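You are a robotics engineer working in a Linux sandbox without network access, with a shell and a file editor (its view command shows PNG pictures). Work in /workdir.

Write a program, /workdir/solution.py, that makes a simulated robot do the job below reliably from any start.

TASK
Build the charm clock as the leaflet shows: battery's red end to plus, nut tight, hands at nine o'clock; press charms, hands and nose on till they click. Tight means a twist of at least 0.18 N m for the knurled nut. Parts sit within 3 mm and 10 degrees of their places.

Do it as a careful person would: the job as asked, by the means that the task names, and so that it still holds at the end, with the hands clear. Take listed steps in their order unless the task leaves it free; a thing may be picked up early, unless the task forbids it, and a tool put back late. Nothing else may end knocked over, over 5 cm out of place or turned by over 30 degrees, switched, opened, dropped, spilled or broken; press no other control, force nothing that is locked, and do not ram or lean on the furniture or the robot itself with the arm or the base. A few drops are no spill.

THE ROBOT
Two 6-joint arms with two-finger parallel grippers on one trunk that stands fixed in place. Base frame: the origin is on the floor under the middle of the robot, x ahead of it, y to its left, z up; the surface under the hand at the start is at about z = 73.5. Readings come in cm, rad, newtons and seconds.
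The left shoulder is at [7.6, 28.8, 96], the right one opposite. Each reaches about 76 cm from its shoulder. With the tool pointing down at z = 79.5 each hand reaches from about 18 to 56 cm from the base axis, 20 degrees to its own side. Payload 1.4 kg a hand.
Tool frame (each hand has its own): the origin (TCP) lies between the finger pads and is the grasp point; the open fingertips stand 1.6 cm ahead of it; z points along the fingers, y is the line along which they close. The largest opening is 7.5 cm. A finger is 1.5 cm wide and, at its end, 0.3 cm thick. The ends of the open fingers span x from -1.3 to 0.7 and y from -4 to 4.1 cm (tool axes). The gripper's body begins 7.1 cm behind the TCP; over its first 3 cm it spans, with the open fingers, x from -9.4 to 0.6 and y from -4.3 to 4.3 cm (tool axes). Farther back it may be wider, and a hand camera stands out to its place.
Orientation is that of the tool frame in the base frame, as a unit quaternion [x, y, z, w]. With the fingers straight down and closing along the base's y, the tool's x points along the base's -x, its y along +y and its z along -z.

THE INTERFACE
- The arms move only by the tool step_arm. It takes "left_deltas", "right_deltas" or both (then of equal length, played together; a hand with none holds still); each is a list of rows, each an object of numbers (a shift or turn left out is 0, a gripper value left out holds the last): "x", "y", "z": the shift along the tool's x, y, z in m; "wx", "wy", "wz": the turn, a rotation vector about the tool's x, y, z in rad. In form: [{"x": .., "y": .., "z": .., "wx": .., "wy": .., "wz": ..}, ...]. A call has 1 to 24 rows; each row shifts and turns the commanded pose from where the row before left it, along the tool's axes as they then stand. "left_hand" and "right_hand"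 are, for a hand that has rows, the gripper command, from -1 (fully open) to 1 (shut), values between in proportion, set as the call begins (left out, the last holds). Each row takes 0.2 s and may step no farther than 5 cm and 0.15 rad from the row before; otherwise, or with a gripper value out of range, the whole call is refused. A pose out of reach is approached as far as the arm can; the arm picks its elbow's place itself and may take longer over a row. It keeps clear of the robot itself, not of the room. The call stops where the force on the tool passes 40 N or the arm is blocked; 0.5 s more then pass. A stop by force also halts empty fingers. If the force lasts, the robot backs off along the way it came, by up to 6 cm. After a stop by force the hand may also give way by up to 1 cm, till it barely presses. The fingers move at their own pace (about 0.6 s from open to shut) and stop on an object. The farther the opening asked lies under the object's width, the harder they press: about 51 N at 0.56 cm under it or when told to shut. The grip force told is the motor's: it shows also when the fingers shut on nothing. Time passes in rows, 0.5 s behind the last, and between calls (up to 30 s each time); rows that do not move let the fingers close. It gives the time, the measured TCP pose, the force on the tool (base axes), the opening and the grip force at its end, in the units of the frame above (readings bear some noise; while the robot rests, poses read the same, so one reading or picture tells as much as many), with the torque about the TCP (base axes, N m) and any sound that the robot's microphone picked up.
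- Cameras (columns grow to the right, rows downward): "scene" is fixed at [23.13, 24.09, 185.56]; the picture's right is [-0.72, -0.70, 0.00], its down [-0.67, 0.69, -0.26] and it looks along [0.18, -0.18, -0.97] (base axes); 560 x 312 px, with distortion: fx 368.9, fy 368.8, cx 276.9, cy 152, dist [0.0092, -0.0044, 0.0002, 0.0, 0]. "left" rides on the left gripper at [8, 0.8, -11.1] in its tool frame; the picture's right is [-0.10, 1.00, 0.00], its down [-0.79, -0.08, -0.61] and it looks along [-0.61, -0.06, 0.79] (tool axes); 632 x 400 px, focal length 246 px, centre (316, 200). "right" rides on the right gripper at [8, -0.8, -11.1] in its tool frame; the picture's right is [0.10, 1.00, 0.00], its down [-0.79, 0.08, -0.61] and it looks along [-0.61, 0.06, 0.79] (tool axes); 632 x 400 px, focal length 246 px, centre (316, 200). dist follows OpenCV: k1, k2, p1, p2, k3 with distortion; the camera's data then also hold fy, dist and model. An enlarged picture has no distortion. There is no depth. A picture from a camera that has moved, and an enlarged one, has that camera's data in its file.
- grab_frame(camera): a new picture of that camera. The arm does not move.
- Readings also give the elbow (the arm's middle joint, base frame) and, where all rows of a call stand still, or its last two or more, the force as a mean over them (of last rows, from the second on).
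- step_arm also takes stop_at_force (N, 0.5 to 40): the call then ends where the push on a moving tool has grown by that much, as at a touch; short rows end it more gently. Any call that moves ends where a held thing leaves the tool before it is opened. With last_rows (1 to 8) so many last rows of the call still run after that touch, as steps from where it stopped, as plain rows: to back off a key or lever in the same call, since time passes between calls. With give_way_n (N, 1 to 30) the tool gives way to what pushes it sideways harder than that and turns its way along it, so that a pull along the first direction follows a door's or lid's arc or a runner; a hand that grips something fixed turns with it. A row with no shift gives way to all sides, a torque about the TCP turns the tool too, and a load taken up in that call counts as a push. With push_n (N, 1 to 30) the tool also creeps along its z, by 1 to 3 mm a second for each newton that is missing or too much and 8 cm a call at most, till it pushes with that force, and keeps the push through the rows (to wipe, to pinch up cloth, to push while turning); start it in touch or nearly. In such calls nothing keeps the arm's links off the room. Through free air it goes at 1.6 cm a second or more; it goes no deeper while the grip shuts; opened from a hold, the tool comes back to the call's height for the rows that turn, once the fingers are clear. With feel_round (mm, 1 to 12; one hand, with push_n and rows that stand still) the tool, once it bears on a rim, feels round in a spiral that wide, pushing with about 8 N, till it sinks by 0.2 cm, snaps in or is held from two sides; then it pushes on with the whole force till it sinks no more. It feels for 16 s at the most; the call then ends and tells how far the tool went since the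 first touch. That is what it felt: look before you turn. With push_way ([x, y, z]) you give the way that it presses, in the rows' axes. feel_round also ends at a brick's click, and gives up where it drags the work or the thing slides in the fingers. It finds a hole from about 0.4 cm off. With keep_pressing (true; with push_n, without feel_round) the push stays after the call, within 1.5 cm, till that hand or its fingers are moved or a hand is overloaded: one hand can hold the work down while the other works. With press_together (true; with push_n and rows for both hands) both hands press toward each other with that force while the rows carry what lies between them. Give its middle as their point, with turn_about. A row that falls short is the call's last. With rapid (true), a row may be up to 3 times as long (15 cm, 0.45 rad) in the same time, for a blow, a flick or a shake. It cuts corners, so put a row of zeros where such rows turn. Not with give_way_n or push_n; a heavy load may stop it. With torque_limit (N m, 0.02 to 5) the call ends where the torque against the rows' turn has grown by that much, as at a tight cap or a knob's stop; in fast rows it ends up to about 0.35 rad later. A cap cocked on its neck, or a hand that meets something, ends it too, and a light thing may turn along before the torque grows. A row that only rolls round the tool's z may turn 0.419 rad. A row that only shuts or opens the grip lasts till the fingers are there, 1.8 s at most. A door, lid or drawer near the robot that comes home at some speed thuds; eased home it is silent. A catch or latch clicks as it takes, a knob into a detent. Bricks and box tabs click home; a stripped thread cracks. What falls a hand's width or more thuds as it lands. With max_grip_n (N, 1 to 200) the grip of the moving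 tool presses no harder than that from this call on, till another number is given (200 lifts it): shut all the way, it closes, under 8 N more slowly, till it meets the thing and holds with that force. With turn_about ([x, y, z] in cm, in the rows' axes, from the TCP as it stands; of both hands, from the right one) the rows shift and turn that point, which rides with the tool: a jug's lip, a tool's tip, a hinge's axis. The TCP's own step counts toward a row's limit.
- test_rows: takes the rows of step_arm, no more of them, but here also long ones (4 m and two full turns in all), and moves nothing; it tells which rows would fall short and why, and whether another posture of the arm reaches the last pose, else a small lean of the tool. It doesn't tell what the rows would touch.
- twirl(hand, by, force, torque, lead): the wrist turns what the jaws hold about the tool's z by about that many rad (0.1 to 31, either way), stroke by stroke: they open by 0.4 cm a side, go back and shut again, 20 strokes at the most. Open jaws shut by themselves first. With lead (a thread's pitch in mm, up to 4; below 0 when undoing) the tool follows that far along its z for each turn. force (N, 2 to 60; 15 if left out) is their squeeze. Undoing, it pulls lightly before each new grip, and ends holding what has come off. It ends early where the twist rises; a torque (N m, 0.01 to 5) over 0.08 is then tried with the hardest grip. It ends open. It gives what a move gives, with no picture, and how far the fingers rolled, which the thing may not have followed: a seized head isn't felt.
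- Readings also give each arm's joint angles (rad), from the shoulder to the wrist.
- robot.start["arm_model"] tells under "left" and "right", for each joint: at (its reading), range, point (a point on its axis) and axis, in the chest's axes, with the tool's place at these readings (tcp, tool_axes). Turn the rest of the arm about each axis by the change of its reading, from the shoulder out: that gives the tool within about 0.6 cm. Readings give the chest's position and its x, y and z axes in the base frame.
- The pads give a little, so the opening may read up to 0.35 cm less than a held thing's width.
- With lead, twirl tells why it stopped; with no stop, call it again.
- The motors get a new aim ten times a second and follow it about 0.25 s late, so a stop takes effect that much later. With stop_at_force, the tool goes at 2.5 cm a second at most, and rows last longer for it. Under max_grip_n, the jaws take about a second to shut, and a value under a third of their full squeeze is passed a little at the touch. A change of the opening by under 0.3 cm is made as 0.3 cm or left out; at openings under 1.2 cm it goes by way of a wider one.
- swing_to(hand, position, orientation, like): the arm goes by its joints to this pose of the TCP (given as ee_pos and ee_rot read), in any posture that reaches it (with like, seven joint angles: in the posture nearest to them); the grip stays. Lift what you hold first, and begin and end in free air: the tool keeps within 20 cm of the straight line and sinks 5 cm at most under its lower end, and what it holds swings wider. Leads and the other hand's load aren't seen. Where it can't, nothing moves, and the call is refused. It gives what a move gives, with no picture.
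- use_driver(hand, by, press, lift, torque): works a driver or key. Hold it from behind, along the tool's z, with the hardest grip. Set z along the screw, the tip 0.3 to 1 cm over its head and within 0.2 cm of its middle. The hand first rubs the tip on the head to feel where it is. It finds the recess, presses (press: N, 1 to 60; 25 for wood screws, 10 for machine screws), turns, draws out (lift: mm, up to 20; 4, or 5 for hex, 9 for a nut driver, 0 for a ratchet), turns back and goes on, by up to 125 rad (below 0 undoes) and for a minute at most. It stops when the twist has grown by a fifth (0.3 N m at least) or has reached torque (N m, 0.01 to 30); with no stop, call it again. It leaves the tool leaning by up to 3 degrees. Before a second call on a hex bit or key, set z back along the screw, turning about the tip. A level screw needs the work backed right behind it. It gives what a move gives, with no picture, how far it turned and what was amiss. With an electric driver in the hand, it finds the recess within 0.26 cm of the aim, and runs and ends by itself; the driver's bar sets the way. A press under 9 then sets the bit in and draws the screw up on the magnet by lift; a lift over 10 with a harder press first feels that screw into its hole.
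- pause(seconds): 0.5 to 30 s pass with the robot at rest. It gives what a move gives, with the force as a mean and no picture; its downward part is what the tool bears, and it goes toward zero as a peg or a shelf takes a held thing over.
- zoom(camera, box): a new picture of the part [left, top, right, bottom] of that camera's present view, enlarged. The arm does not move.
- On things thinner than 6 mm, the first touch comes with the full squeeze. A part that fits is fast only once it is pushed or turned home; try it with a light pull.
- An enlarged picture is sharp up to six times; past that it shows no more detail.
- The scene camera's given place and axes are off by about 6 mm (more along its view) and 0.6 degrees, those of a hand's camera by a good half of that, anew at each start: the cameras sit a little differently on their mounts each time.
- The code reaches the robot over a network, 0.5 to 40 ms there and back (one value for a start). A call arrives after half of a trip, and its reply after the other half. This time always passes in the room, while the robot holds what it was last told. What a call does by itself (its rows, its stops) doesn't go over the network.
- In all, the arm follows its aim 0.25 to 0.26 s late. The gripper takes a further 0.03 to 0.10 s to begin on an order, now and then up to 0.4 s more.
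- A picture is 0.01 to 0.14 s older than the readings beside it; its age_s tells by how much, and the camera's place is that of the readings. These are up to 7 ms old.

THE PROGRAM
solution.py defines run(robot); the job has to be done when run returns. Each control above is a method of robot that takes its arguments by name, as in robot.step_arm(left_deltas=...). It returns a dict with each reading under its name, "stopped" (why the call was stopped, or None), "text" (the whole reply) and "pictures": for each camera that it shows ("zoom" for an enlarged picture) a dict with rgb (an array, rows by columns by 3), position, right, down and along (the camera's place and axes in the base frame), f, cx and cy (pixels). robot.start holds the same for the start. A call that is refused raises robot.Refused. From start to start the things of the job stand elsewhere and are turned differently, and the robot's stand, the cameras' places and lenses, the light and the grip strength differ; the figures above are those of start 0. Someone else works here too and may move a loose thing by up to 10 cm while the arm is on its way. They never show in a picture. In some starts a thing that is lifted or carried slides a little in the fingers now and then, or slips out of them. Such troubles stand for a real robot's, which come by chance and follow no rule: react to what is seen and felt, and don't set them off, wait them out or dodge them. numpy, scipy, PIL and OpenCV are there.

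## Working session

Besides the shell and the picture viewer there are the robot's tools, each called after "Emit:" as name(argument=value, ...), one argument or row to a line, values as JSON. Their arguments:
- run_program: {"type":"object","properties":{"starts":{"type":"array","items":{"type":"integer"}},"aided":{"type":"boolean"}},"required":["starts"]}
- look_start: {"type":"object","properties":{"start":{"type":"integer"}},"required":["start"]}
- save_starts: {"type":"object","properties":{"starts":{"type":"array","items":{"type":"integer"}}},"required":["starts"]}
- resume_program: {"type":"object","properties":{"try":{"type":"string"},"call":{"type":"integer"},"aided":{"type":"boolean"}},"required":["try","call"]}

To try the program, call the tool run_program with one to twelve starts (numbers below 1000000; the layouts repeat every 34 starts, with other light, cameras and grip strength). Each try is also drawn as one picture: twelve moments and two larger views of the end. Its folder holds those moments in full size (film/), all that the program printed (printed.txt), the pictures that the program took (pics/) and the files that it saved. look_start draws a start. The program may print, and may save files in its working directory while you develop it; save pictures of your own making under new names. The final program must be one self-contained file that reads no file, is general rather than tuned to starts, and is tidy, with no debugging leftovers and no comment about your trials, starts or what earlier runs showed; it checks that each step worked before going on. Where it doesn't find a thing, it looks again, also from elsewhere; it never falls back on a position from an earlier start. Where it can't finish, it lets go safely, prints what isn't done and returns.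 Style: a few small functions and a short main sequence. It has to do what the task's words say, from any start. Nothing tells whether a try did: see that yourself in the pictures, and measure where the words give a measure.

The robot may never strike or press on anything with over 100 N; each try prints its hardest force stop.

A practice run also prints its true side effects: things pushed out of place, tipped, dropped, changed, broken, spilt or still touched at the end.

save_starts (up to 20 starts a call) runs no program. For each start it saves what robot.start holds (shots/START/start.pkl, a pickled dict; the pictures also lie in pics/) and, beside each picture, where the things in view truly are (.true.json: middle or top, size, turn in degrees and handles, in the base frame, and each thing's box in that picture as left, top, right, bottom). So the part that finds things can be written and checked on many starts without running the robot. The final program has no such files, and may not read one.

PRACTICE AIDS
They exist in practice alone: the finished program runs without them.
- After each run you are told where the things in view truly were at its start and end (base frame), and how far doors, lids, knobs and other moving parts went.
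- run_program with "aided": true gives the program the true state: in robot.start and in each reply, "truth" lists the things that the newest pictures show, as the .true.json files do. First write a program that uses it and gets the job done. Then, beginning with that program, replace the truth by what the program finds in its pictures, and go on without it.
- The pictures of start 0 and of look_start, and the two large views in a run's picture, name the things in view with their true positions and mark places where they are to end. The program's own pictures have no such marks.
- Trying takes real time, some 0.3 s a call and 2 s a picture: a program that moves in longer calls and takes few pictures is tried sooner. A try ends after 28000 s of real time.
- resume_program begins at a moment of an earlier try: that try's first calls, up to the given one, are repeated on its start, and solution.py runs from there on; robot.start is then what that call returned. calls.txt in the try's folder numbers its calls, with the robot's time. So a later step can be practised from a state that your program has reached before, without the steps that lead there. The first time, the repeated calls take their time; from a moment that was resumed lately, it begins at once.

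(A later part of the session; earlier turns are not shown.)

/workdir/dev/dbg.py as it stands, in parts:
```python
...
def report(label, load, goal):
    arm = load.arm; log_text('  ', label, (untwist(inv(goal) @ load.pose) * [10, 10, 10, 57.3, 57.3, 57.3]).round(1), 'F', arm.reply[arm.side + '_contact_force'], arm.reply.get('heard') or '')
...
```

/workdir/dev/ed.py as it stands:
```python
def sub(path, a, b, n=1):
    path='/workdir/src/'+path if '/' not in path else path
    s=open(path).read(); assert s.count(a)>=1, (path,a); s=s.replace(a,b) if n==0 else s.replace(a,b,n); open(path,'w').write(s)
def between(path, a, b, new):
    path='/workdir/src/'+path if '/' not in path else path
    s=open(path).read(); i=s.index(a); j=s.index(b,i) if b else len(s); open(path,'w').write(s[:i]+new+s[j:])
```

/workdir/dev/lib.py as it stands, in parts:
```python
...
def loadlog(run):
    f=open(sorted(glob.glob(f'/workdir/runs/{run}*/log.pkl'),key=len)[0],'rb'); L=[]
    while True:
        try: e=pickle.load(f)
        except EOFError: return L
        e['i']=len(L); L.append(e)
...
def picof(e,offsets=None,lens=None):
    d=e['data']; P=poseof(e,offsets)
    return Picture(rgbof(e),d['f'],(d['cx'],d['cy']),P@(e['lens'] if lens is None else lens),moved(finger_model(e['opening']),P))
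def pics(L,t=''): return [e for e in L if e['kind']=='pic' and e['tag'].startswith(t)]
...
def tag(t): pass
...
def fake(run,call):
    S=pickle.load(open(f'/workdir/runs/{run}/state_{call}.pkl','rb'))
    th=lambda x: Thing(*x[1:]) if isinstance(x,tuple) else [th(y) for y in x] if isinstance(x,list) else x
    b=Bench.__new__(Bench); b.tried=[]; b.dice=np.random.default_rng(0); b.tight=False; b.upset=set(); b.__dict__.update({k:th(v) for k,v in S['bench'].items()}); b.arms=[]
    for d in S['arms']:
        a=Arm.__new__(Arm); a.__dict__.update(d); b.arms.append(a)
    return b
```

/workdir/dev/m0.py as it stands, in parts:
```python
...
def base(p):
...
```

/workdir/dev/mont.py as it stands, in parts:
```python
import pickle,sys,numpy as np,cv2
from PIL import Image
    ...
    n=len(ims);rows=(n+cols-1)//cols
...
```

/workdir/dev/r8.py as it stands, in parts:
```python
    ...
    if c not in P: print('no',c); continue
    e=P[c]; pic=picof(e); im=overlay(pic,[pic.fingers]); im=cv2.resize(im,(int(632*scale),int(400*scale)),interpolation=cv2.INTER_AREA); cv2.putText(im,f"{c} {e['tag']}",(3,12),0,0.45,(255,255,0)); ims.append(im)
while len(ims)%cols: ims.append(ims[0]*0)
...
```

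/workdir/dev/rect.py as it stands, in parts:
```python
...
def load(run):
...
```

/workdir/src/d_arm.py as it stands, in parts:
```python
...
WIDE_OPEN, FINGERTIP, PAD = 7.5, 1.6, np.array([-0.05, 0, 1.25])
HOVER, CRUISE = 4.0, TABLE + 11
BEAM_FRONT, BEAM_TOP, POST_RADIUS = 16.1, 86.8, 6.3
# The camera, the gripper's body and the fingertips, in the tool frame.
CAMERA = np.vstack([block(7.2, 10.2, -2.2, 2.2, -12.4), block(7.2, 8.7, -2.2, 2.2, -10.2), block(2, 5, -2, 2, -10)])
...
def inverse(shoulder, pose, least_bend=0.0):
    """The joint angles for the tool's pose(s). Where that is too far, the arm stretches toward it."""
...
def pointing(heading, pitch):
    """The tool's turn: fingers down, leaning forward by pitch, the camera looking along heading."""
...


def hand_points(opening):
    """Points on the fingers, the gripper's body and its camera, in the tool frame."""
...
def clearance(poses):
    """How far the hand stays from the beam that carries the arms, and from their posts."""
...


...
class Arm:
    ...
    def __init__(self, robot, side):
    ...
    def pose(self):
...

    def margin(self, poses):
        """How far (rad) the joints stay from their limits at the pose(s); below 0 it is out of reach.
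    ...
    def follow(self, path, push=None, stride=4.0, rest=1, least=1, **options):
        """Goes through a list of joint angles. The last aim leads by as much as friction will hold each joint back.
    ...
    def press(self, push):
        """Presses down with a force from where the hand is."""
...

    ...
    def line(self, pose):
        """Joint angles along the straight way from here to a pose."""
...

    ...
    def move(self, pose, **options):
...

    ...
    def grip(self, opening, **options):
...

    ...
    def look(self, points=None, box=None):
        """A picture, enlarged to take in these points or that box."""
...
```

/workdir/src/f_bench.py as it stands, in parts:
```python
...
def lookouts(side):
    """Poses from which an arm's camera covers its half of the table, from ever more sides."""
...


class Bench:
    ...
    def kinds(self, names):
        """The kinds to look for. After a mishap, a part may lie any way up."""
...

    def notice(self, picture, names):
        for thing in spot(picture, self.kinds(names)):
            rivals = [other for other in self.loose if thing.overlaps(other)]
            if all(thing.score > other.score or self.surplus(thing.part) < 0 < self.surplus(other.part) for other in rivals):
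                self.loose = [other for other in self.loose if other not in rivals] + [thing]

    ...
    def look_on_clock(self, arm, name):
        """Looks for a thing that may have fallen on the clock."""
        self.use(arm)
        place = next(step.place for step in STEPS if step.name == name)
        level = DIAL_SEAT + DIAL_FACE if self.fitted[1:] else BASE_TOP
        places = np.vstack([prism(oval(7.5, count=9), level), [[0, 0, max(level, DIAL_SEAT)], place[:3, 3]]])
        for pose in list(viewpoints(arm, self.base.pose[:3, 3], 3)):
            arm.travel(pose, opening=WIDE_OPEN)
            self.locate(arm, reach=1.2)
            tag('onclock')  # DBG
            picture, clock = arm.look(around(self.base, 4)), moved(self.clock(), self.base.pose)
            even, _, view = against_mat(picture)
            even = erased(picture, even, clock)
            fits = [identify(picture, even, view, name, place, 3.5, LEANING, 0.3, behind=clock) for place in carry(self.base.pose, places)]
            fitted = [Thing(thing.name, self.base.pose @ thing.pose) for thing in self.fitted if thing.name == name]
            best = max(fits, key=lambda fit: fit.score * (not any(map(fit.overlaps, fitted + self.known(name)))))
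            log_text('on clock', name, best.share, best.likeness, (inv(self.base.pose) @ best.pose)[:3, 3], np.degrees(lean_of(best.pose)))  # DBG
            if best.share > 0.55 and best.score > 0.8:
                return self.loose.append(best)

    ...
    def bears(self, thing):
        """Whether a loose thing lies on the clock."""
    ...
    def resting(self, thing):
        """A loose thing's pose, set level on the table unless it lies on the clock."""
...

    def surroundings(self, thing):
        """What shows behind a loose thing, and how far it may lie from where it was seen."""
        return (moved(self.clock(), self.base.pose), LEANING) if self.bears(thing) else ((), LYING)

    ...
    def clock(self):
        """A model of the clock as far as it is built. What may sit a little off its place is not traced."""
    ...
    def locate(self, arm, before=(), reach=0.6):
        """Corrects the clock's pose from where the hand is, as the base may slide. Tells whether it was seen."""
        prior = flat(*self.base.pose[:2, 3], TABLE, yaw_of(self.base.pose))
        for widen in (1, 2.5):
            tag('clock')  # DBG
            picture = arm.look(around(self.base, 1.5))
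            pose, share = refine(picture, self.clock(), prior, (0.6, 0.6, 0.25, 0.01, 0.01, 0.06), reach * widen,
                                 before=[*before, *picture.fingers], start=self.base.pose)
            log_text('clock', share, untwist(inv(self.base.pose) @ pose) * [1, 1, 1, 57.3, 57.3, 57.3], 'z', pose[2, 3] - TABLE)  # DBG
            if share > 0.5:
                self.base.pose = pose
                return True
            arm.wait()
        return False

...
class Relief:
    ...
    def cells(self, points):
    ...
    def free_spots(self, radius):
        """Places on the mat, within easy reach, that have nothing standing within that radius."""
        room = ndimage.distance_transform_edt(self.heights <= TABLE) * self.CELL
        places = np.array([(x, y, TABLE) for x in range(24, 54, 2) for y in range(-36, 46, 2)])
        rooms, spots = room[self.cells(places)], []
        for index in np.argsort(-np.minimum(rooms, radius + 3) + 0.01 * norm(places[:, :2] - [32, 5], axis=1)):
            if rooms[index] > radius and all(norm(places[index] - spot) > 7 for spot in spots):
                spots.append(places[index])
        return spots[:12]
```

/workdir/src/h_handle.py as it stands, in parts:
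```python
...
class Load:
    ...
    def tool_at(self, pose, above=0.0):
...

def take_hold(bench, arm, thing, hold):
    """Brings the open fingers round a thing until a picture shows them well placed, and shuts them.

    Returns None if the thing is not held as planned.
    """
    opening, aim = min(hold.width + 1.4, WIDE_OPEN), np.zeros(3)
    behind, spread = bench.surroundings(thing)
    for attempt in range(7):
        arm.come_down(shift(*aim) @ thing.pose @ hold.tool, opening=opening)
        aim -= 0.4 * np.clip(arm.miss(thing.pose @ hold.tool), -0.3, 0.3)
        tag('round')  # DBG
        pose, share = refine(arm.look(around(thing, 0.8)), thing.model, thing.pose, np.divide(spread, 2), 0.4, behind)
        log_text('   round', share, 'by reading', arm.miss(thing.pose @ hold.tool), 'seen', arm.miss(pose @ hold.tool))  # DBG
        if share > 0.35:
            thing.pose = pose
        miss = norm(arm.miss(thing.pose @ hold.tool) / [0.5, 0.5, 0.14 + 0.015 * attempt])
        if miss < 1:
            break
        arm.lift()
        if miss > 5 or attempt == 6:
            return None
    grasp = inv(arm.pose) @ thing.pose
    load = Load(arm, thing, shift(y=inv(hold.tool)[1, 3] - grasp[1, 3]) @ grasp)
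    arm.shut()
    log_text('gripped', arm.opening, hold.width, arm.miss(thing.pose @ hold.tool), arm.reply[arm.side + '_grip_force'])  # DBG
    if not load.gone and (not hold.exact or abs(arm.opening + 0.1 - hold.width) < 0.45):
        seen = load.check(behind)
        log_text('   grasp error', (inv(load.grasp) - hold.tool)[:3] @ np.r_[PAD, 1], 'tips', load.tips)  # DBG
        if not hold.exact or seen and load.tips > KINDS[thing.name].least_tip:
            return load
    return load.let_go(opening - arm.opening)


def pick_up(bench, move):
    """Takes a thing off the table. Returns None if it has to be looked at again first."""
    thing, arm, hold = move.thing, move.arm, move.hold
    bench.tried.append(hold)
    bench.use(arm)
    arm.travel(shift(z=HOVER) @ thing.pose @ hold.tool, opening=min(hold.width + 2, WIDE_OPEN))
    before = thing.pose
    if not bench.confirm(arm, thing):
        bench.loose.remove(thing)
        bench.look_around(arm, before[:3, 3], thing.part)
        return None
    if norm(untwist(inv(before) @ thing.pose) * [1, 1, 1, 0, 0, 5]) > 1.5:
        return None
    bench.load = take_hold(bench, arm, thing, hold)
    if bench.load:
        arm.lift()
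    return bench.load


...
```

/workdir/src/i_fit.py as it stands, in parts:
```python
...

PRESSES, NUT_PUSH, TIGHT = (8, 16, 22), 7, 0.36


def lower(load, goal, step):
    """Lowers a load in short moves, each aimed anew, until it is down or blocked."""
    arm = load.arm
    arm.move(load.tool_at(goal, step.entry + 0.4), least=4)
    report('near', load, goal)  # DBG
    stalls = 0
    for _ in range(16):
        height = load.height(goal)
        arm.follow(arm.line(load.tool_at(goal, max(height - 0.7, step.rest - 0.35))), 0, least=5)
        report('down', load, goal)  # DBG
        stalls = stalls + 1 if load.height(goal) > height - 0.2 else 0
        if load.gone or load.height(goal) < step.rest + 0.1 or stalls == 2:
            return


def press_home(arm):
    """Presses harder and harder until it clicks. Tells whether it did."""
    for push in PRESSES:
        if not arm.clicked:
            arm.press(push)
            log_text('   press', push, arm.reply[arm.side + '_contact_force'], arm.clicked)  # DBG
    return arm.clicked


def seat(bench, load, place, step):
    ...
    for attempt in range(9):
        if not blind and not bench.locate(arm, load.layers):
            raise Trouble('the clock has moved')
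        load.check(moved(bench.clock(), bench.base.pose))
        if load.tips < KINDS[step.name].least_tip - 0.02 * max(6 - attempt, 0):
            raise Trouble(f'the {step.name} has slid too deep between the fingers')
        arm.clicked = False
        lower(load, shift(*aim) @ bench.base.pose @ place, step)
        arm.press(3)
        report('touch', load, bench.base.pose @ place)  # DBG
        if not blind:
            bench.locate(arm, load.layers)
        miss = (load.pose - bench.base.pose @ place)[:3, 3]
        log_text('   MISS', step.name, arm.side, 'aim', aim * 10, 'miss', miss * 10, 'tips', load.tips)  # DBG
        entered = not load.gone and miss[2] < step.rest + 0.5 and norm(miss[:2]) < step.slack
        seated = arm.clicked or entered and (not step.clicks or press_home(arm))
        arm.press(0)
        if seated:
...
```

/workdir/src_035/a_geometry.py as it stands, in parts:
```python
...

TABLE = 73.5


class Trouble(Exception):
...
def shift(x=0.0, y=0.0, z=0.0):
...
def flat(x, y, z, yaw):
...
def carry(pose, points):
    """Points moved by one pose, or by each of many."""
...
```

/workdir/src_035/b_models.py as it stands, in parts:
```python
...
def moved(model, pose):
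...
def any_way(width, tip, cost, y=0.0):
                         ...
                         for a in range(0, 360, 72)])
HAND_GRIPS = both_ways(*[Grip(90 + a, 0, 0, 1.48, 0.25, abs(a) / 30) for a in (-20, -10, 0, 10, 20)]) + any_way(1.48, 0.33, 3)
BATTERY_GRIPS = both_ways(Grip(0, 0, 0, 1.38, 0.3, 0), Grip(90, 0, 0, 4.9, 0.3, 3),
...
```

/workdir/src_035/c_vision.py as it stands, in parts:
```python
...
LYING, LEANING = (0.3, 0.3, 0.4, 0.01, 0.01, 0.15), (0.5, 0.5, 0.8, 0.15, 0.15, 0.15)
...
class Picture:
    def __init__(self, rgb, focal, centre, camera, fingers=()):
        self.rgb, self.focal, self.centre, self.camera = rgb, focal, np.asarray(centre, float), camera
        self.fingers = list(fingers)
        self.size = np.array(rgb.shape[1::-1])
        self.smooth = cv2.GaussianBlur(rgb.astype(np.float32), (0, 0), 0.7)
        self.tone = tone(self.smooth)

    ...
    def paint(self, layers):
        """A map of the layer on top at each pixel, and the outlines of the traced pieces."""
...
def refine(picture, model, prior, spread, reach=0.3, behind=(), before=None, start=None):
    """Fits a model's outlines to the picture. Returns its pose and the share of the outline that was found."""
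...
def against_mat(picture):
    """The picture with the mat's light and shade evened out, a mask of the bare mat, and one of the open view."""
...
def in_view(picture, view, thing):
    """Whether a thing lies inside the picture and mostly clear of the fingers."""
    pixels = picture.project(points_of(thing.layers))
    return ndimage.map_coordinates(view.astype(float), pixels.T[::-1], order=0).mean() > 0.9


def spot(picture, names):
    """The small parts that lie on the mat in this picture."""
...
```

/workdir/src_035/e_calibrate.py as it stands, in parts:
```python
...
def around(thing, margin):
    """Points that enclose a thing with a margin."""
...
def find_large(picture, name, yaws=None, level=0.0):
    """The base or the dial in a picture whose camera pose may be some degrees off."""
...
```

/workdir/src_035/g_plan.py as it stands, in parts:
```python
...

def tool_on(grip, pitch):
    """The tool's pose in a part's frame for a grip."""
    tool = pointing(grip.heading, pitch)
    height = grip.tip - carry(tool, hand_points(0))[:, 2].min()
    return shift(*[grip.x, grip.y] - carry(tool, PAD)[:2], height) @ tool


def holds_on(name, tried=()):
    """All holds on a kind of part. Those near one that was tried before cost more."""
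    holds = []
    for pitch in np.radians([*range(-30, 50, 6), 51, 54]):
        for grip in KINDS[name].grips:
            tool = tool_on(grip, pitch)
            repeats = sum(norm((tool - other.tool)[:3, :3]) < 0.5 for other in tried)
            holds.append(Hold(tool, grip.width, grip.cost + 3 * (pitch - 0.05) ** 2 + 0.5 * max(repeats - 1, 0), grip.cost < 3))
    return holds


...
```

View /tmp/a.png

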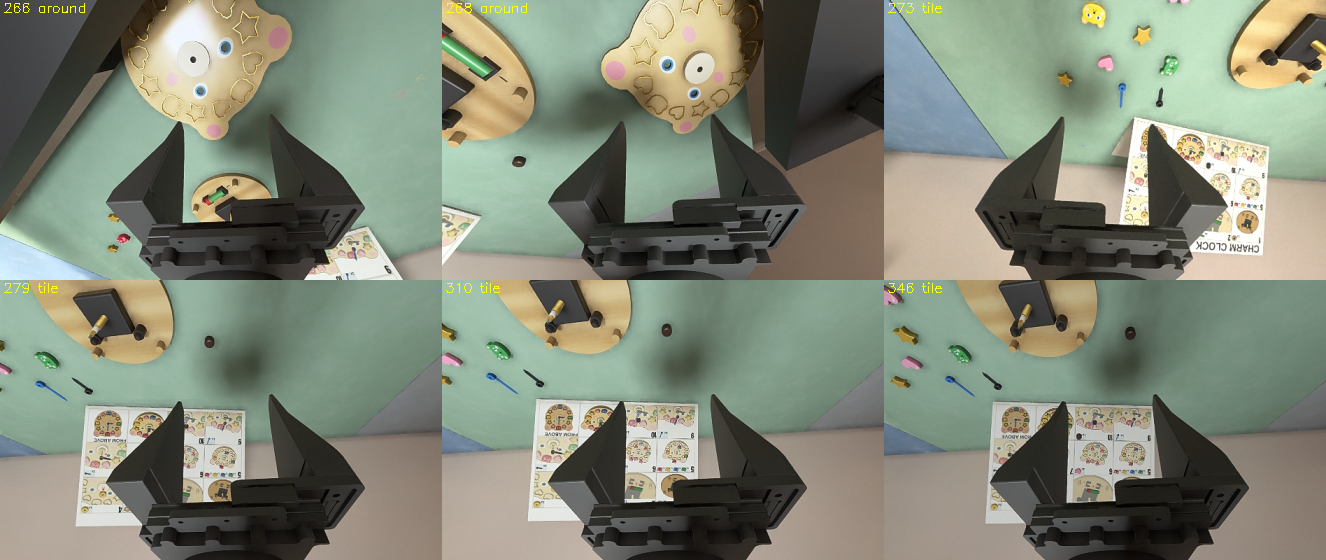

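```bash
cd /workdir; python - <<'EOF'
import glob,re,collections
for name in ('base','dial'):
    v=[]
    for f in glob.glob('runs/0[23]*_start*/text.txt'):
        for l in open(f):
            if f'large {name}' in l: v+=[round(float(x)*20)/20 for x in re.findall(r'\d\.\d+',l)]
    print(name,sorted(collections.Counter(v).items()))
EOF
cat > /tmp/e.py <<'EOF'
import sys; sys.path.insert(0,'/workdir/dev')
from ed import *
# beam constants go to the top
sub('d_arm.py', "BEAM_FRONT, BEAM_TOP, POST_RADIUS = 16.1, 86.8, 6.3\n", "")
sub('a_geometry.py', "TABLE = 73.5\n", "TABLE = 73.5\nBEAM_FRONT, BEAM_TOP, POST_RADIUS = 16.1, 86.8, 6.3\n")
sub('c_vision.py', "    def __init__(self, rgb, focal, centre, camera, fingers=()):", '    """A picture, with the layers that stand in front of whatever is looked for."""\n\n    def __init__(self, rgb, focal, centre, camera, screens=()):')
sub('c_vision.py', "self.fingers = list(fingers)", "self.screens = list(screens)")
for f in ('c_vision.py','f_bench.py','i_fit.py'): sub(f,'picture.fingers','picture.screens',0)
sub('c_vision.py', """    fingers = (picture.paint(picture.screens)[0] >= 0).astype(np.uint8)
    view = cv2.dilate(fingers, np.ones((5, 5), np.uint8)) == 0
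""", """    screened = (picture.paint(picture.screens)[0] >= 0).astype(np.uint8)
    view = (cv2.dilate(screened, np.ones((5, 5), np.uint8)) == 0) & (places[..., 0] > BEAM_FRONT - 1)
""")
sub('c_vision.py', '''and mostly clear of the fingers."""''', '''and is not much hidden."""''')
sub('c_vision.py', "order=0).mean() > 0.9", "order=0).mean() > 0.75")
sub('f_bench.py', "    def notice(self, picture, names):\n        for thing in spot(picture, self.kinds(names)):", '''    def screen(self, picture):
        """Marks the clock, with a little room round it, as hiding the mat in this picture."""
        if self.base:
            picture.screens += moved(self.base.model + self.clock(), self.base.pose @ np.diag([1.03, 1.03, 1, 1]))
        return picture

    def notice(self, picture, names):
        for thing in spot(self.screen(picture), self.kinds(names)):''')
between('f_bench.py', "    def surroundings(self", "        even, _, view = against_mat(picture)\n        place, reach", '''    def close_up(self, arm, thing, margin):
        """A picture of a loose thing, what shows behind it, and how far it may lie from where it was seen."""
        picture = arm.look(around(thing, margin))
        return (picture, moved(self.clock(), self.base.pose), LEANING) if self.bears(thing) else (self.screen(picture), (), LYING)

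    def confirm(self, arm, thing):
        """Looks at a loose thing from close by and corrects its pose. Tells whether it is still there."""
        tag('hover')  # DBG
        picture, behind, spread = self.close_up(arm, thing, 2)
''')
sub('f_bench.py', "rooms, spots = room[self.cells(places)], []", "rooms, spots = np.minimum(room[self.cells(places)], places[:, 0] - BEAM_FRONT), []")
sub('h_handle.py', "    behind, spread = bench.surroundings(thing)\n", "")
sub('h_handle.py', "        pose, share = refine(arm.look(around(thing, 0.8)), thing.model", "        picture, behind, spread = bench.close_up(arm, thing, 0.8)\n        pose, share = refine(picture, thing.model")
sub('h_handle.py', "def take_hold(bench, arm, thing, hold):", "def take_hold(bench, move):")
sub('h_handle.py', "    opening, aim = min(hold.width + 1.4", "    thing, arm, hold = move.thing, move.arm, move.hold\n    opening, aim = min(hold.width + 1.4")
sub('h_handle.py', "if not hold.exact or seen and load.tips", "if not move.final or seen and load.tips")
sub('h_handle.py', "take_hold(bench, arm, thing, hold)", "take_hold(bench, move)")
sub('h_handle.py', "[1, 1, 1, 0, 0, 5]) > 1.5:", "[1, 1, 1, 0, 0, 5]) > 1.5 or arm.margin(bench.resting(thing) @ hold.tool) < 0.02:")
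between('g_plan.py', "def tool_on(", "def holds_on", '''def tool_on(grip, pitch):
    """The tool's pose in a part's frame for a grip. Slanted fingers touch with a corner, so they are set a little ahead."""
    tool, ahead = pointing(grip.heading, pitch), np.interp(pitch, [-0.5, -0.1, 0.2, 0.4, 0.95], [-0.4, 0, 0, 0.15, 0.35])
    height = grip.tip - carry(tool, hand_points(0))[:, 2].min()
    return shift(*carry(flat(grip.x, grip.y, 0, grip.heading), [ahead, 0, 0])[:2] - carry(tool, PAD)[:2], height) @ tool


''')
sub('b_models.py', "any_way(1.48, 0.33, 3)", "any_way(1.48, 0.28, 3)")
between('i_fit.py', "def lower(", "def press_home", '''def lower(load, goal, step):
    """Lowers a load in short moves, each aimed anew, until it is down or does not yield to a light push."""
    arm, stalls, push = load.arm, 0, 0
    arm.move(load.tool_at(goal, step.entry + 0.4), least=4)
    report('near', load, goal)  # DBG
    for _ in range(20):
        height = load.height(goal)
        if stalls < 2:
            arm.follow(arm.line(load.tool_at(goal, max(height - 0.7, step.rest - 0.35))), push, least=5)
        else:
            push = TOUCH
            arm.press(push)
        report('down', load, goal)  # DBG
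        stalls = stalls + 1 if load.height(goal) > height - 0.2 else 0
        if load.gone or load.height(goal) < step.rest + 0.1 or stalls == 3:
            break
    if stalls < 3:
        arm.press(TOUCH)


''')
sub('i_fit.py', "        arm.press(3)\n        report('touch'", "        report('touch'")
sub('i_fit.py', "PRESSES, NUT_PUSH, TIGHT = (8, 16, 22), 7, 0.36", "TOUCH, PRESSES, NUT_PUSH, TIGHT = 3, (8, 16, 22), 7, 0.36")
EOF
python /tmp/e.py; sed -i 's/pic.fingers/pic.screens/' dev/r8.py; grep -n "fingers\b" src/c_vision.py src/d_arm.py | head; grep -n "surroundings" src/*
```

```text
base [(0.0, 10), (0.1, 7), (0.15, 39), (0.2, 27), (0.25, 55), (0.3, 25), (0.35, 22), (0.4, 13), (0.45, 7), (0.5, 1), (0.55, 2), (0.65, 5), (0.7, 1), (0.75, 9), (0.8, 48), (0.85, 81), (0.9, 174), (0.95, 69)]
dial [(0.0, 19), (0.05, 1), (0.15, 1), (0.2, 2), (0.25, 6), (0.3, 15), (0.35, 28), (0.4, 29), (0.45, 35), (0.5, 17), (0.55, 4), (0.6, 4), (0.65, 3), (0.7, 2), (0.8, 1), (0.85, 8), (0.9, 11), (0.95, 53), (1.0, 1)]
src/d_arm.py:40:    """The tool's turn: fingers down, leaning forward by pitch, the camera looking along heading."""
src/d_arm.py:45:    """Points on the fingers, the gripper's body and its camera, in the tool frame."""
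src/d_arm.py:122:        """How far the aims must lie past these angles for the soft joints to press the fingers straight down."""
src/d_arm.py:161:        """Takes back the aims' lead, so that nothing jumps when the fingers move."""
src/d_arm.py:225:        """Shuts the fingers gently, so that nothing is flicked away, and then squeezes."""
```

```bash
cd /workdir/dev; cat > r9.py <<'EOF'
from lib import *
L=loadlog('036_start9')
for e in pics(L):
    if 264<e['call']<375 and e['side']=='left' and e['data']['f']<260 and e['tag'] in('around','tile'):
        t=find_large(picof(e),'dial'); print(e['call'],t and t.pose[:2,3])
b=fake('036_start16',161); L=loadlog('036_start16')
for e in pics(L):
    if 161<e['call']<235 and e['tag'] in('around','tile','hover'):
        t0=time.time(); a=spot(picof(e),['nut']); c=spot(b.screen(picof(e)),['nut'])
        if a or c: print(e['call'],e['tag'],[(t.pose[:2,3],round(t.share,2)) for t in a],[(t.pose[:2,3],round(t.share,2),round(t.likeness,2)) for t in c],round(time.time()-t0,1))
EOF
python r9.py
```

```text
large dial [0.72, 0.0]
266 [23.36 21.08]
large dial [0.72, 0.94]
268 [23.39 21.07]
large dial [0.39]
279 None
large dial []
284 None
large dial []
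296 None
large dial [0.58]
310 None
large dial [0.44]
315 None
large dial []
327 None
large dial [0.55]
346 None
large dial [0.37]
358 None
large dial []
370 None
168 around [] [(array([59.28,  1.33]), 0.97, 0.52)] 0.5
187 tile [(array([ 28.91, -20.14]), 0.52)] [(array([ 28.91, -20.14]), 0.52, 0.34)] 0.5
197 tile [] [(array([59.2 ,  1.75]), 0.88, 0.53)] 0.4
```

```bash
cd /workdir/dev; python - <<'EOF'
from lib import *
L=loadlog('036_start9'); b=fake('036_start9',148)
for e in pics(L):
    if 270<e['call']<335 and e['data']['f']<260: print(e['call'],e['side'],e['tag'],e['pose'][:3,3],np.degrees(np.arcsin(-e['pose'][2,0])))
for arm,s in zip(b.arms,(1,-1)):
    for p in lookouts(s):
        j=inverse(arm.shoulder,p); J=np.array([shift(*b.dice.uniform([-3,-6,-3],[3,6,0]))@p for _ in range(200)])
        print(arm.side,p[:3,3],round(float(arm.margin(p)),2),np.degrees(j).round(),clearance(p).round(1),(arm.margin(J)>0).mean())
EOF
```

```text
273 right tile [ 53.06 -24.19  94.41] 17.15663934487332
279 left tile [51.48 21.92 94.85] 17.761771495473614
284 left tile [41.81 42.65 94.13] 0.22451286176931332
290 right tile [ 51.13 -38.8   93.82] 16.803717301906257
296 left tile [49.44 36.59 92.15] 16.944525273414087
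304 right tile [ 54.35 -21.97  95.68] 17.929798585766044
310 left tile [52.83 19.07 95.44] 18.07554381878936
315 left tile [41.1  34.11 94.35] -0.5508362652309157
321 right tile [ 49.6  -33.22  93.48] 15.898247129231393
327 left tile [52.09 42.9  92.83] 18.01792105403182
left [42. 22. 97.] -0.09 [-11.  39.  54.  87.  -0.  11.] 20.1 0.37
left [29. 22. 98.] -0.13 [-14.  21.  84.  90.  -4.  13.] 10.9 0.025
left [52. 22. 95.] 0.17 [-10.  48.  44.  72.   3.   9.] 22.5 0.875
left [42.  6. 97.] -0.39 [-32.  62.  14. 104.  -1.   3.] 20.4 0.005
left [29.  6. 98.] -0.36 [-41.  44.  48. 103.  -4.  12.] 10.8 0.0
left [52.  6. 95.] -0.07 [-27.  65.  14.  85.  -1.  -2.] 23.1 0.135
left [42. 38. 97.] -0.08 [13. 39. 55. 87.  0. 15.] 20.2 0.45
left [29. 38. 98.] -0.14 [20. 21. 84. 90. -2.  8.] 10.8 0.025
left [52. 38. 95.] 0.16 [ 9. 48. 43. 73.  6. 19.] 23.1 0.86
right [ 42. -22.  97.] -0.04 [ 11.  37.  59.  85.   0. -11.] 20.1 0.65
right [ 29. -22.  98.] -0.1 [ 14.  19.  87.  88.   4. -13.] 10.9 0.21
right [ 52. -22.  95.] 0.21 [ 10.  45.  49.  69.  -3. -10.] 22.5 0.945
right [42. -6. 97.] -0.37 [ 32.  62.  14. 104.   0.  -4.] 20.4 0.005
right [29. -6. 98.] -0.31 [ 41.  42.  52. 100.   3. -12.] 10.8 0.0
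right [52. -6. 95.] -0.07 [27. 64. 14. 85.  1.  2.] 23.1 0.23
right [ 42. -38.  97.] -0.03 [-13.  36.  60.  84.   0. -15.] 20.2 0.69
right [ 29. -38.  98.] -0.1 [-20.  19.  87.  88.   2.  -8.] 10.8 0.155
right [ 52. -38.  95.] 0.21 [ -9.  45.  49.  70.  -5. -19.] 23.1 0.975
```

```bash
cd /workdir; wc -l src/*; cat src/a_geometry.py src/b_models.py
```

```text
   79 src/a_geometry.py
  288 src/b_models.py
  264 src/c_vision.py
  248 src/d_arm.py
  106 src/e_calibrate.py
  234 src/f_bench.py
  103 src/g_plan.py
  189 src/h_handle.py
  165 src/i_fit.py
   53 src/j_main.py
 1729 total
"""Builds the charm clock in the leaflet's order: battery, dial, nut, bears, hearts, stars, hands, nose.

Parts are found by matching solid models to the pictures. Each arm calibrates itself on the clock's base,
and every fit is steered by the hand camera. Lengths are in cm, poses are 4 x 4 matrices in the base frame.
"""
from collections import namedtuple
from dataclasses import dataclass

import cv2
import numpy as np
from numpy.linalg import inv, norm
from scipy import ndimage
from scipy.optimize import least_squares
from scipy.spatial.transform import Rotation

TABLE = 73.5
BEAM_FRONT, BEAM_TOP, POST_RADIUS = 16.1, 86.8, 6.3


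class Trouble(Exception):
    """A step did not work out."""


# ---------------------------------------------------------------- geometry

def turn(axis, angle):
    """Pose(s) that turn about the x, y or z axis (0, 1, 2)."""
    angle = np.asarray(angle, float)
    pose = np.tile(np.eye(4), angle.shape + (1, 1))
    i, j = (axis + 1) % 3, (axis + 2) % 3
    pose[..., i, i] = pose[..., j, j] = np.cos(angle)
    pose[..., j, i], pose[..., i, j] = np.sin(angle), -np.sin(angle)
    return pose


def shift(x=0.0, y=0.0, z=0.0):
    pose = np.eye(4)
    pose[:3, 3] = x, y, z
    return pose


def flat(x, y, z, yaw):
    return shift(x, y, z) @ turn(2, yaw)


def twist(six):
    """The pose for a shift and a rotation vector."""
    pose = shift(*six[:3])
    pose[:3, :3] = Rotation.from_rotvec(six[3:]).as_matrix()
    return pose


def untwist(pose):
    return np.concatenate([pose[..., :3, 3], Rotation.from_matrix(pose[..., :3, :3]).as_rotvec()], -1)


def carry(pose, points):
    """Points moved by one pose, or by each of many."""
    if pose.ndim == 2:
        return np.asarray(points) @ pose[:3, :3].T + pose[:3, 3]
    return np.asarray(points) @ pose[..., :3, :3].swapaxes(-1, -2) + pose[..., None, :3, 3]


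def yaw_of(pose):
    return np.arctan2(pose[1, 0] - pose[0, 1], pose[0, 0] + pose[1, 1])


def lean_of(pose):
    return np.arccos(np.clip(pose[2, 2], -1, 1))


def wrap(angle, period=2 * np.pi):
    return (angle + period / 2) % period - period / 2


def apart(a, b):
    return norm(a[:2, 3] - b[:2, 3])


# ---------------------------------------------------------------- solid models
# A model is a list of layers, painted in order. A layer is a union of convex point clouds of one colour.

Layer = namedtuple('Layer', 'colour pieces traced', defaults=[True])

MAT, WOOD, TAN, BLACK = (150, 175, 150), (206, 174, 119), (248, 220, 155), (59, 58, 54)
GOLD, WHITE, ROSE, IRIS = (192, 157, 66), (258, 260, 234), (278, 196, 198), (100, 160, 212)
RED, GREEN, BLUE, YELLOW, PINK = (215, 45, 65), (80, 152, 85), (56, 128, 207), (245, 215, 70), (240, 165, 192)
BASE_TOP, DIAL_SEAT, DIAL_FACE, MUZZLE_TOP, RIM_HEIGHT = 1.14, 3.06, 0.6, 1.69, 0.28
SHAFT = ((0.394, 5.56), (0.304, 6.35), (0.217, 7.35), (0.141, 8.22))
BATTERY_Y, RING = -5.58, 8.3
# Sections through a finger: tool z, least and greatest x, thickness.
FINGER = np.array([[1.6, -0.39, 0.49, 0.24], [1.48, -0.75, 0.615, 0.275], [-1.15, -2.67, 0.615, 0.75], [-5.2, -5.45, 0.615, 2.44]])


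def oval(a, b=None, x=0.0, y=0.0, power=1.0, count=32):
    angle = np.arange(count) * 2 * np.pi / count
    unit = np.c_[np.cos(angle), np.sin(angle)]
    return np.sign(unit) * abs(unit) ** power * [a, b or a] + [x, y]


def prism(outline, *heights):
    return np.vstack([np.c_[outline, np.full(len(outline), z)] for z in heights])


def block(x0, x1, y0, y1, *heights):
    return prism([[x0, y0], [x1, y0], [x1, y1], [x0, y1]], *heights)


def lathe(*profile, x=0.0, y=0.0, count=32):
    return np.vstack([prism(oval(r, r, x, y, count=count), z) for r, z in profile])


def bevelled(outline, low, high, bevel):
    outline = np.asarray(outline, float)
    along = np.roll(outline, -1, 0) - np.roll(outline, 1, 0)
    outward = along[:, ::-1] * [1, -1] / norm(along, axis=1, keepdims=True) * bevel
    return np.vstack([prism(outline - (1 - np.cos(a)) * outward, low + bevel * (1 - np.sin(a)), high - bevel * (1 - np.sin(a)))
                      for a in np.radians([0, 25, 50, 90])])


def mirrored(half):
    return np.vstack([half, np.multiply(half[::-1], [-1, 1])])


def pair(piece):
    return [piece, piece * [-1, 1, 1]]


def moved(model, pose):
    return [layer._replace(pieces=[carry(pose, piece) for piece in layer.pieces]) for layer in model]


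def points_of(model):
    return np.vstack([piece for layer in model for piece in layer.pieces])


def shaft_model(low):
    lows = [low] + [top for _, top in SHAFT]
    colours = ((163, 140, 66), (150, 148, 128), (163, 140, 66), (137, 135, 110))
    return [Layer(colour, [lathe((r, max(z, low)), (r, top))])
            for colour, z, (r, top) in zip(colours, lows, SHAFT) if top > low]


def base_model():
    top, y = BASE_TOP, BATTERY_Y
    corners = np.vstack([oval(0.3, 0.3, i, j, count=12) for i in (-2.49, 2.49) for j in (-2.49, 2.49)])
    black = [bevelled(cv2.convexHull(corners.astype(np.float32))[:, 0], top, DIAL_SEAT, 0.29)]
    black += pair(lathe((0.78, top), (0.78, DIAL_SEAT), x=3.6, y=3.0))
    black += pair(lathe((0.48, top), (0.48, 3.78), (0.29, 3.97), x=3.6, y=3.0))
    black += pair(block(2.63, 2.91, y - 1.06, y + 1.06, top, 2.0))
    for side in (-1, 1):
        black += pair(block(1.32, 2.91, y + side * 0.78, y + side * 1.06, top, 2.0))
    posts = [lathe((0.6, top), (0.6, DIAL_SEAT), x=i, y=j) for i in (-5.9, 5.9) for j in (-5.9, 5.9)]
    minus, plus = pair(block(-4.21, -3.36, y - 0.09, y + 0.09, top))
    return [Layer(WOOD, [lathe((9.37, 0), (9.37, top), count=96)]),
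            Layer((191, 80, 62), [plus, block(3.69, 3.88, y - 0.42, y + 0.42, top)]), Layer(BLACK, [minus]),
            Layer(WOOD, posts, False), Layer(BLACK, black)] + shaft_model(DIAL_SEAT)


def dial_model():
    face, disc = DIAL_FACE, oval(10.56, count=120)
    brow = pair(prism([[0, 0], [10.2, 2.8], [9.9, 5.6], [5.7, 9.7], [4.0, 9.8]], 0, face))
    ears = pair(prism(oval(2.6, 2.6, 8.05, 8.05), 0, face))
    return [Layer(TAN, [prism(np.vstack([disc[55:], disc[:6]]), 0, face), prism(disc[23:38], 0, face)]),
            Layer(TAN, brow + ears + [prism(np.vstack([disc[23:38] * 0.99, [[-8, 0], [8, 0]]]), face)], False),
            Layer(ROSE, pair(prism(oval(1.3, 1.3, 8.49, 8.49), face)) + pair(prism(oval(1.11, 0.81, 4.4, -1.6), face))),
            Layer(WHITE, pair(prism(oval(1.41, 1.11, 3.6, 3.0), face))),
            Layer(IRIS, pair(prism(oval(0.85, 0.85, 3.6, 3.0), face))),
            Layer(BLACK, pair(prism(oval(0.56, 0.56, 3.6, 3.0), face)), False),
            Layer(WHITE, [lathe((2.28, face), (2.28, MUZZLE_TOP), count=64)]),
            Layer(BLACK, [lathe((0.43, MUZZLE_TOP))])]


def bear_model(colour):
    head = mirrored([[0.02, -1.22], [0.42, -1.21], [0.84, -1.12], [1.2, -0.94], [1.46, -0.69], [1.57, -0.39],
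                     [1.615, -0.08], [1.56, 0.21], [1.46, 0.52], [1.23, 0.79], [0.87, 0.98], [0.42, 1.04], [0.02, 1.07]])
    top = 1.11
    body = [bevelled(head, 0, top, 0.125)] + pair(bevelled(oval(0.46, 0.52, 1.153, 0.868, count=24), 0, top, 0.125))
    spots = pair(prism(oval(0.217, 0.217, 1.197, 1.012), top)) + pair(prism(oval(0.28, 0.237, 1.062, -0.46), top))
    return [Layer(colour, body), Layer((245, 215, 220), spots),
            Layer(WHITE, pair(prism(oval(0.386, 0.266, 0.686, 0.175), top))),
            Layer(IRIS, pair(prism(oval(0.17, 0.25, 0.686, 0.175), top)), False)]


def heart_model():
    half = [[-0.03, -1.27], [0.09, -1.26], [0.31, -1.12], [0.64, -0.78], [0.96, -0.47], [1.19, -0.2], [1.32, 0.04],
            [1.4, 0.325], [1.38, 0.64], [1.21, 0.91], [0.95, 1.1], [0.625, 1.105], [0.355, 0.98], [0.145, 0.83],
            [0.045, 0.6], [-0.4, -0.1], [-0.3, -0.9]]
    return [Layer(PINK, pair(bevelled(half, 0, 1.11, 0.125)))]


def star_model():
    flanks = [[0.45, 0], [0.405, 0.8], [0.126, 1.38], [0.044, 1.472], [0.01, 1.502]], [[0.5, 0], [0.589, 0.6], [0.317, 0.95]]
    rays = [bevelled(mirrored(flank), 0, 1.085, 0.1) for flank in flanks]
    return [Layer(GOLD, [carry(turn(2, k * 2 * np.pi / 5), ray) for k in range(5) for ray in rays])]


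def hand_model(colour, length, half_width, hole):
    blade = mirrored([[half_width, 0.3], [half_width, length - 0.77], [0.001, length]])
    return [Layer(colour, [prism(blade, 0.035, 0.18), lathe((0.742, 0), (0.742, 0.8))]),
            Layer(tuple(np.multiply(colour, 0.4)), [lathe((hole, 0.8))], False)]


def nose_model():
    angle = np.radians(np.arange(0, 91, 15))
    return [Layer((75, 48, 42), [lathe((0.89, 0), *zip(0.42 + 0.47 * np.cos(angle), 0.94 + 0.4 * np.sin(angle)))])]


def battery_model():
    cell = [Layer(GREEN, [lathe((0.69, -2.45), (0.69, 1.33))]), Layer((175, 60, 52), [lathe((0.69, 1.33), (0.69, 2.45))])]
    return moved(cell, shift(z=0.7) @ turn(1, np.pi / 2))


def finger_model(opening):
    """The fingers and the gripper's body in the tool frame."""
    def slab(*levels):
        return np.vstack([block(x0, x1, opening / 2, opening / 2 + thick, z) for z, x0, x1, thick in levels])
    tip, root = slab(*FINGER[:3]), slab(*FINGER[2:])
    return [Layer(BLACK, [tip, tip * [1, -1, 1], root, root * [1, -1, 1]]),
            Layer(BLACK, [block(-9.4, 1.0, -6.5, 6.5, -6.6, -11)], False)]


# A grip: the heading across the jaws and its middle in the part's frame, the width there, the fingertips' height,
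# and a cost (from 3 up it only serves to fetch the part).
Grip = namedtuple('Grip', 'heading x y width tip cost')
# A kind of part. Charms have a least height for the fingertips, which must stay above the rims on the dial.
# A fallen part is a kind of its own, with its stance and the kind that it becomes when it is tipped forward.
Kind = namedtuple('Kind', 'model symmetry grips least_tip stance tips_to', defaults=[-1.0, np.eye(4), None])


def both_ways(*grips):
    return [grip._replace(heading=np.radians(grip.heading + half)) for grip in grips for half in (0, 180)]


def any_way(width, tip, cost, y=0.0):
    return both_ways(*[Grip(heading, 0, y, width, tip, cost) for heading in range(0, 180, 15)])


BEAR_GRIPS = both_ways(Grip(90, 0, 0.1, 3.17, 0.6, 0), Grip(0, 0, -0.1, 2.4, 0.6, 0.5)) + any_way(3.3, 0.3, 4)
HEART_GRIPS = both_ways(Grip(135, 0.28, 0.04, 2.4, 0.6, 0), Grip(45, -0.28, 0.04, 2.4, 0.6, 0),
                        Grip(90, 0, 0.4, 2.8, 0.6, 0.7)) + any_way(2.7, 0.3, 4, 0.1)
STAR_GRIPS = both_ways(*[Grip(90 + a, -0.46 * np.sin(np.radians(a)), 0.46 * np.cos(np.radians(a)), 2.85, 0.6, 0)
                         for a in range(0, 360, 72)])
HAND_GRIPS = both_ways(*[Grip(90 + a, 0, 0, 1.48, 0.25, abs(a) / 30) for a in (-20, -10, 0, 10, 20)]) + any_way(1.48, 0.28, 3)
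BATTERY_GRIPS = both_ways(Grip(0, 0, 0, 1.38, 0.3, 0), Grip(90, 0, 0, 4.9, 0.3, 3),
                          *[Grip(a, 0, 0, 2.0, 0.3, 3 + abs(a) / 20) for a in (-45, -30, -15, 15, 30, 45)])
KINDS = {
    'base': Kind(base_model(), 1, []),
    'dial': Kind(dial_model(), 1, any_way(4.56, 0.9, 0)),
    'battery': Kind(battery_model(), 1, BATTERY_GRIPS),
    'nut': Kind([Layer(GOLD, [lathe((1.255, 0), (1.255, 0.9), count=48)]), Layer((70, 55, 25), [lathe((0.425, 0.9))])],
                24, any_way(2.5, 0.3, 0)),
    'green bear': Kind(bear_model(GREEN), 1, BEAR_GRIPS, 0.43),
    'blue bear': Kind(bear_model(BLUE), 1, BEAR_GRIPS, 0.43),
    'yellow bear': Kind(bear_model(YELLOW), 1, BEAR_GRIPS, 0.43),
    'red bear': Kind(bear_model(RED), 1, BEAR_GRIPS, 0.43),
    'heart': Kind(heart_model(), 1, HEART_GRIPS, 0.43),
    'star': Kind(star_model(), 5, STAR_GRIPS, 0.43),
    'hour hand': Kind(hand_model((54, 53, 50), 4.19, 0.395, 0.31), 1, HAND_GRIPS),
    'minute hand': Kind(hand_model((66, 118, 195), 6.15, 0.274, 0.23), 1, HAND_GRIPS),
    'nose': Kind(nose_model(), 24, any_way(1.74, 0.35, 0)),
}
SMALL_PARTS = list(KINDS)[2:]


def fallen_kind(part, rotation, heading, symmetry, tips_to):
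    """The kind for a part that lies turned by this rotation, and is to be tipped toward that heading."""
    body = KINDS[part].model[:1]
    stance = rotation @ shift(z=-points_of(body)[:, 2].max() / 2)
    points = carry(stance, points_of(body))
    low, high = points.min(0), points.max(0)
    (x, y, _), (width, depth, _) = (low + high) / 2, high - low
    grips = [Grip(np.radians(heading), x, min(high[1] - 0.9, 0), width, 0.4, 0)]
    grips += both_ways(Grip(90, x, 0, width, 0.4, 3), Grip(0, x, y, depth, 0.4, 3))
    stance = shift(z=-low[2]) @ stance
    return Kind(moved(body, stance), symmetry, grips, stance=stance, tips_to=tips_to)


def fallen_kinds(part, *sides):
    """The ways in which a dropped part may lie: on its edge with one of these sides (degrees round it) down, or face down."""
    kinds = {f'{part}, on side {side}': fallen_kind(part, turn(0, np.pi / 2) @ turn(2, np.radians(-90 - side)), 90,
                                                   2 if side % 180 == 90 and part != 'nose' else 1, part) for side in sides}
    if part != 'nut':
        kinds[f'{part}, face down'] = fallen_kind(part, turn(1, np.pi), sides[0], KINDS[part].symmetry, next(iter(kinds)))
    return kinds


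for fallen in [('nut', 90), ('nose', 90), ('star', 270), ('heart', 90, 225, 315),
               *[(name, 90, 270, 0, 180) for name in SMALL_PARTS if 'bear' in name]]:
    KINDS.update(fallen_kinds(*fallen))


def part_of(name):
    return name.split(',')[0]


@dataclass(eq=False)
class Thing:
    """A thing, with the share of its outline and the likeness of its colours where it was seen."""
    name: str
    pose: np.ndarray
    share: float = 0.0
    likeness: float = 0.0

    @property
    def part(self):
        return part_of(self.name)

    @property
    def fallen(self):
        return self.name != self.part

    @property
    def score(self):
        return self.share + self.likeness - 0.1 * self.fallen

    @property
    def model(self):
        return KINDS[self.name].model

    @property
    def layers(self):
        return moved(self.model, self.pose)

    @property
    def middle(self):
        points = points_of(self.model)
        return carry(self.pose, (points.min(0) + points.max(0)) / 2)

    @property
    def radius(self):
        return norm(points_of(self.model)[:, :2], axis=1).max()

    def overlaps(self, other):
        return norm((self.middle - other.middle)[:2]) < 2.2

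    def turns(self):
        """The poses in which it looks the same as now."""
        symmetry = KINDS[self.name].symmetry
        return self.pose @ turn(2, np.arange(symmetry) * 2 * np.pi / symmetry)


# ---------------------------------------------------------------- the leaflet

# A step: the part, its place on the base, how far above that it may first touch and where it rests unpressed,
# whether it has to click, and from how far aside it still finds its way in.
Step = namedtuple('Step', 'name place entry rest clicks slack', defaults=[0.8])


def charm(name, hour):
    angle = hour * np.pi / 6
    return Step(name, shift(RING * np.sin(angle), RING * np.cos(angle), DIAL_SEAT + DIAL_FACE), RIM_HEIGHT, 0, True, 0.19)


def on_shaft(name, height, rest, clicks, yaw=0.0):
    return Step(name, flat(0, 0, height, yaw), SHAFT[-1][1] - height, rest, clicks)


STEPS = [Step('battery', shift(0, BATTERY_Y, BASE_TOP), 0.9, 0.45, True),
         on_shaft('dial', DIAL_SEAT, 0, False), on_shaft('nut', DIAL_SEAT + MUZZLE_TOP, 0.45, False),
         charm('green bear', 9), charm('blue bear', 6), charm('yellow bear', 3), charm('red bear', 12),
         *[charm('heart', hour) for hour in (11, 1, 5, 7)], *[charm('star', hour) for hour in (10, 2, 4, 8)],
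         on_shaft('hour hand', 5.9, 0, True, np.pi / 2), on_shaft('minute hand', 6.8, 0, True),
         on_shaft('nose', 7.7, 0, True)]
FINISHED = [layer for step in STEPS for layer in Thing(step.name, step.place).layers]
```

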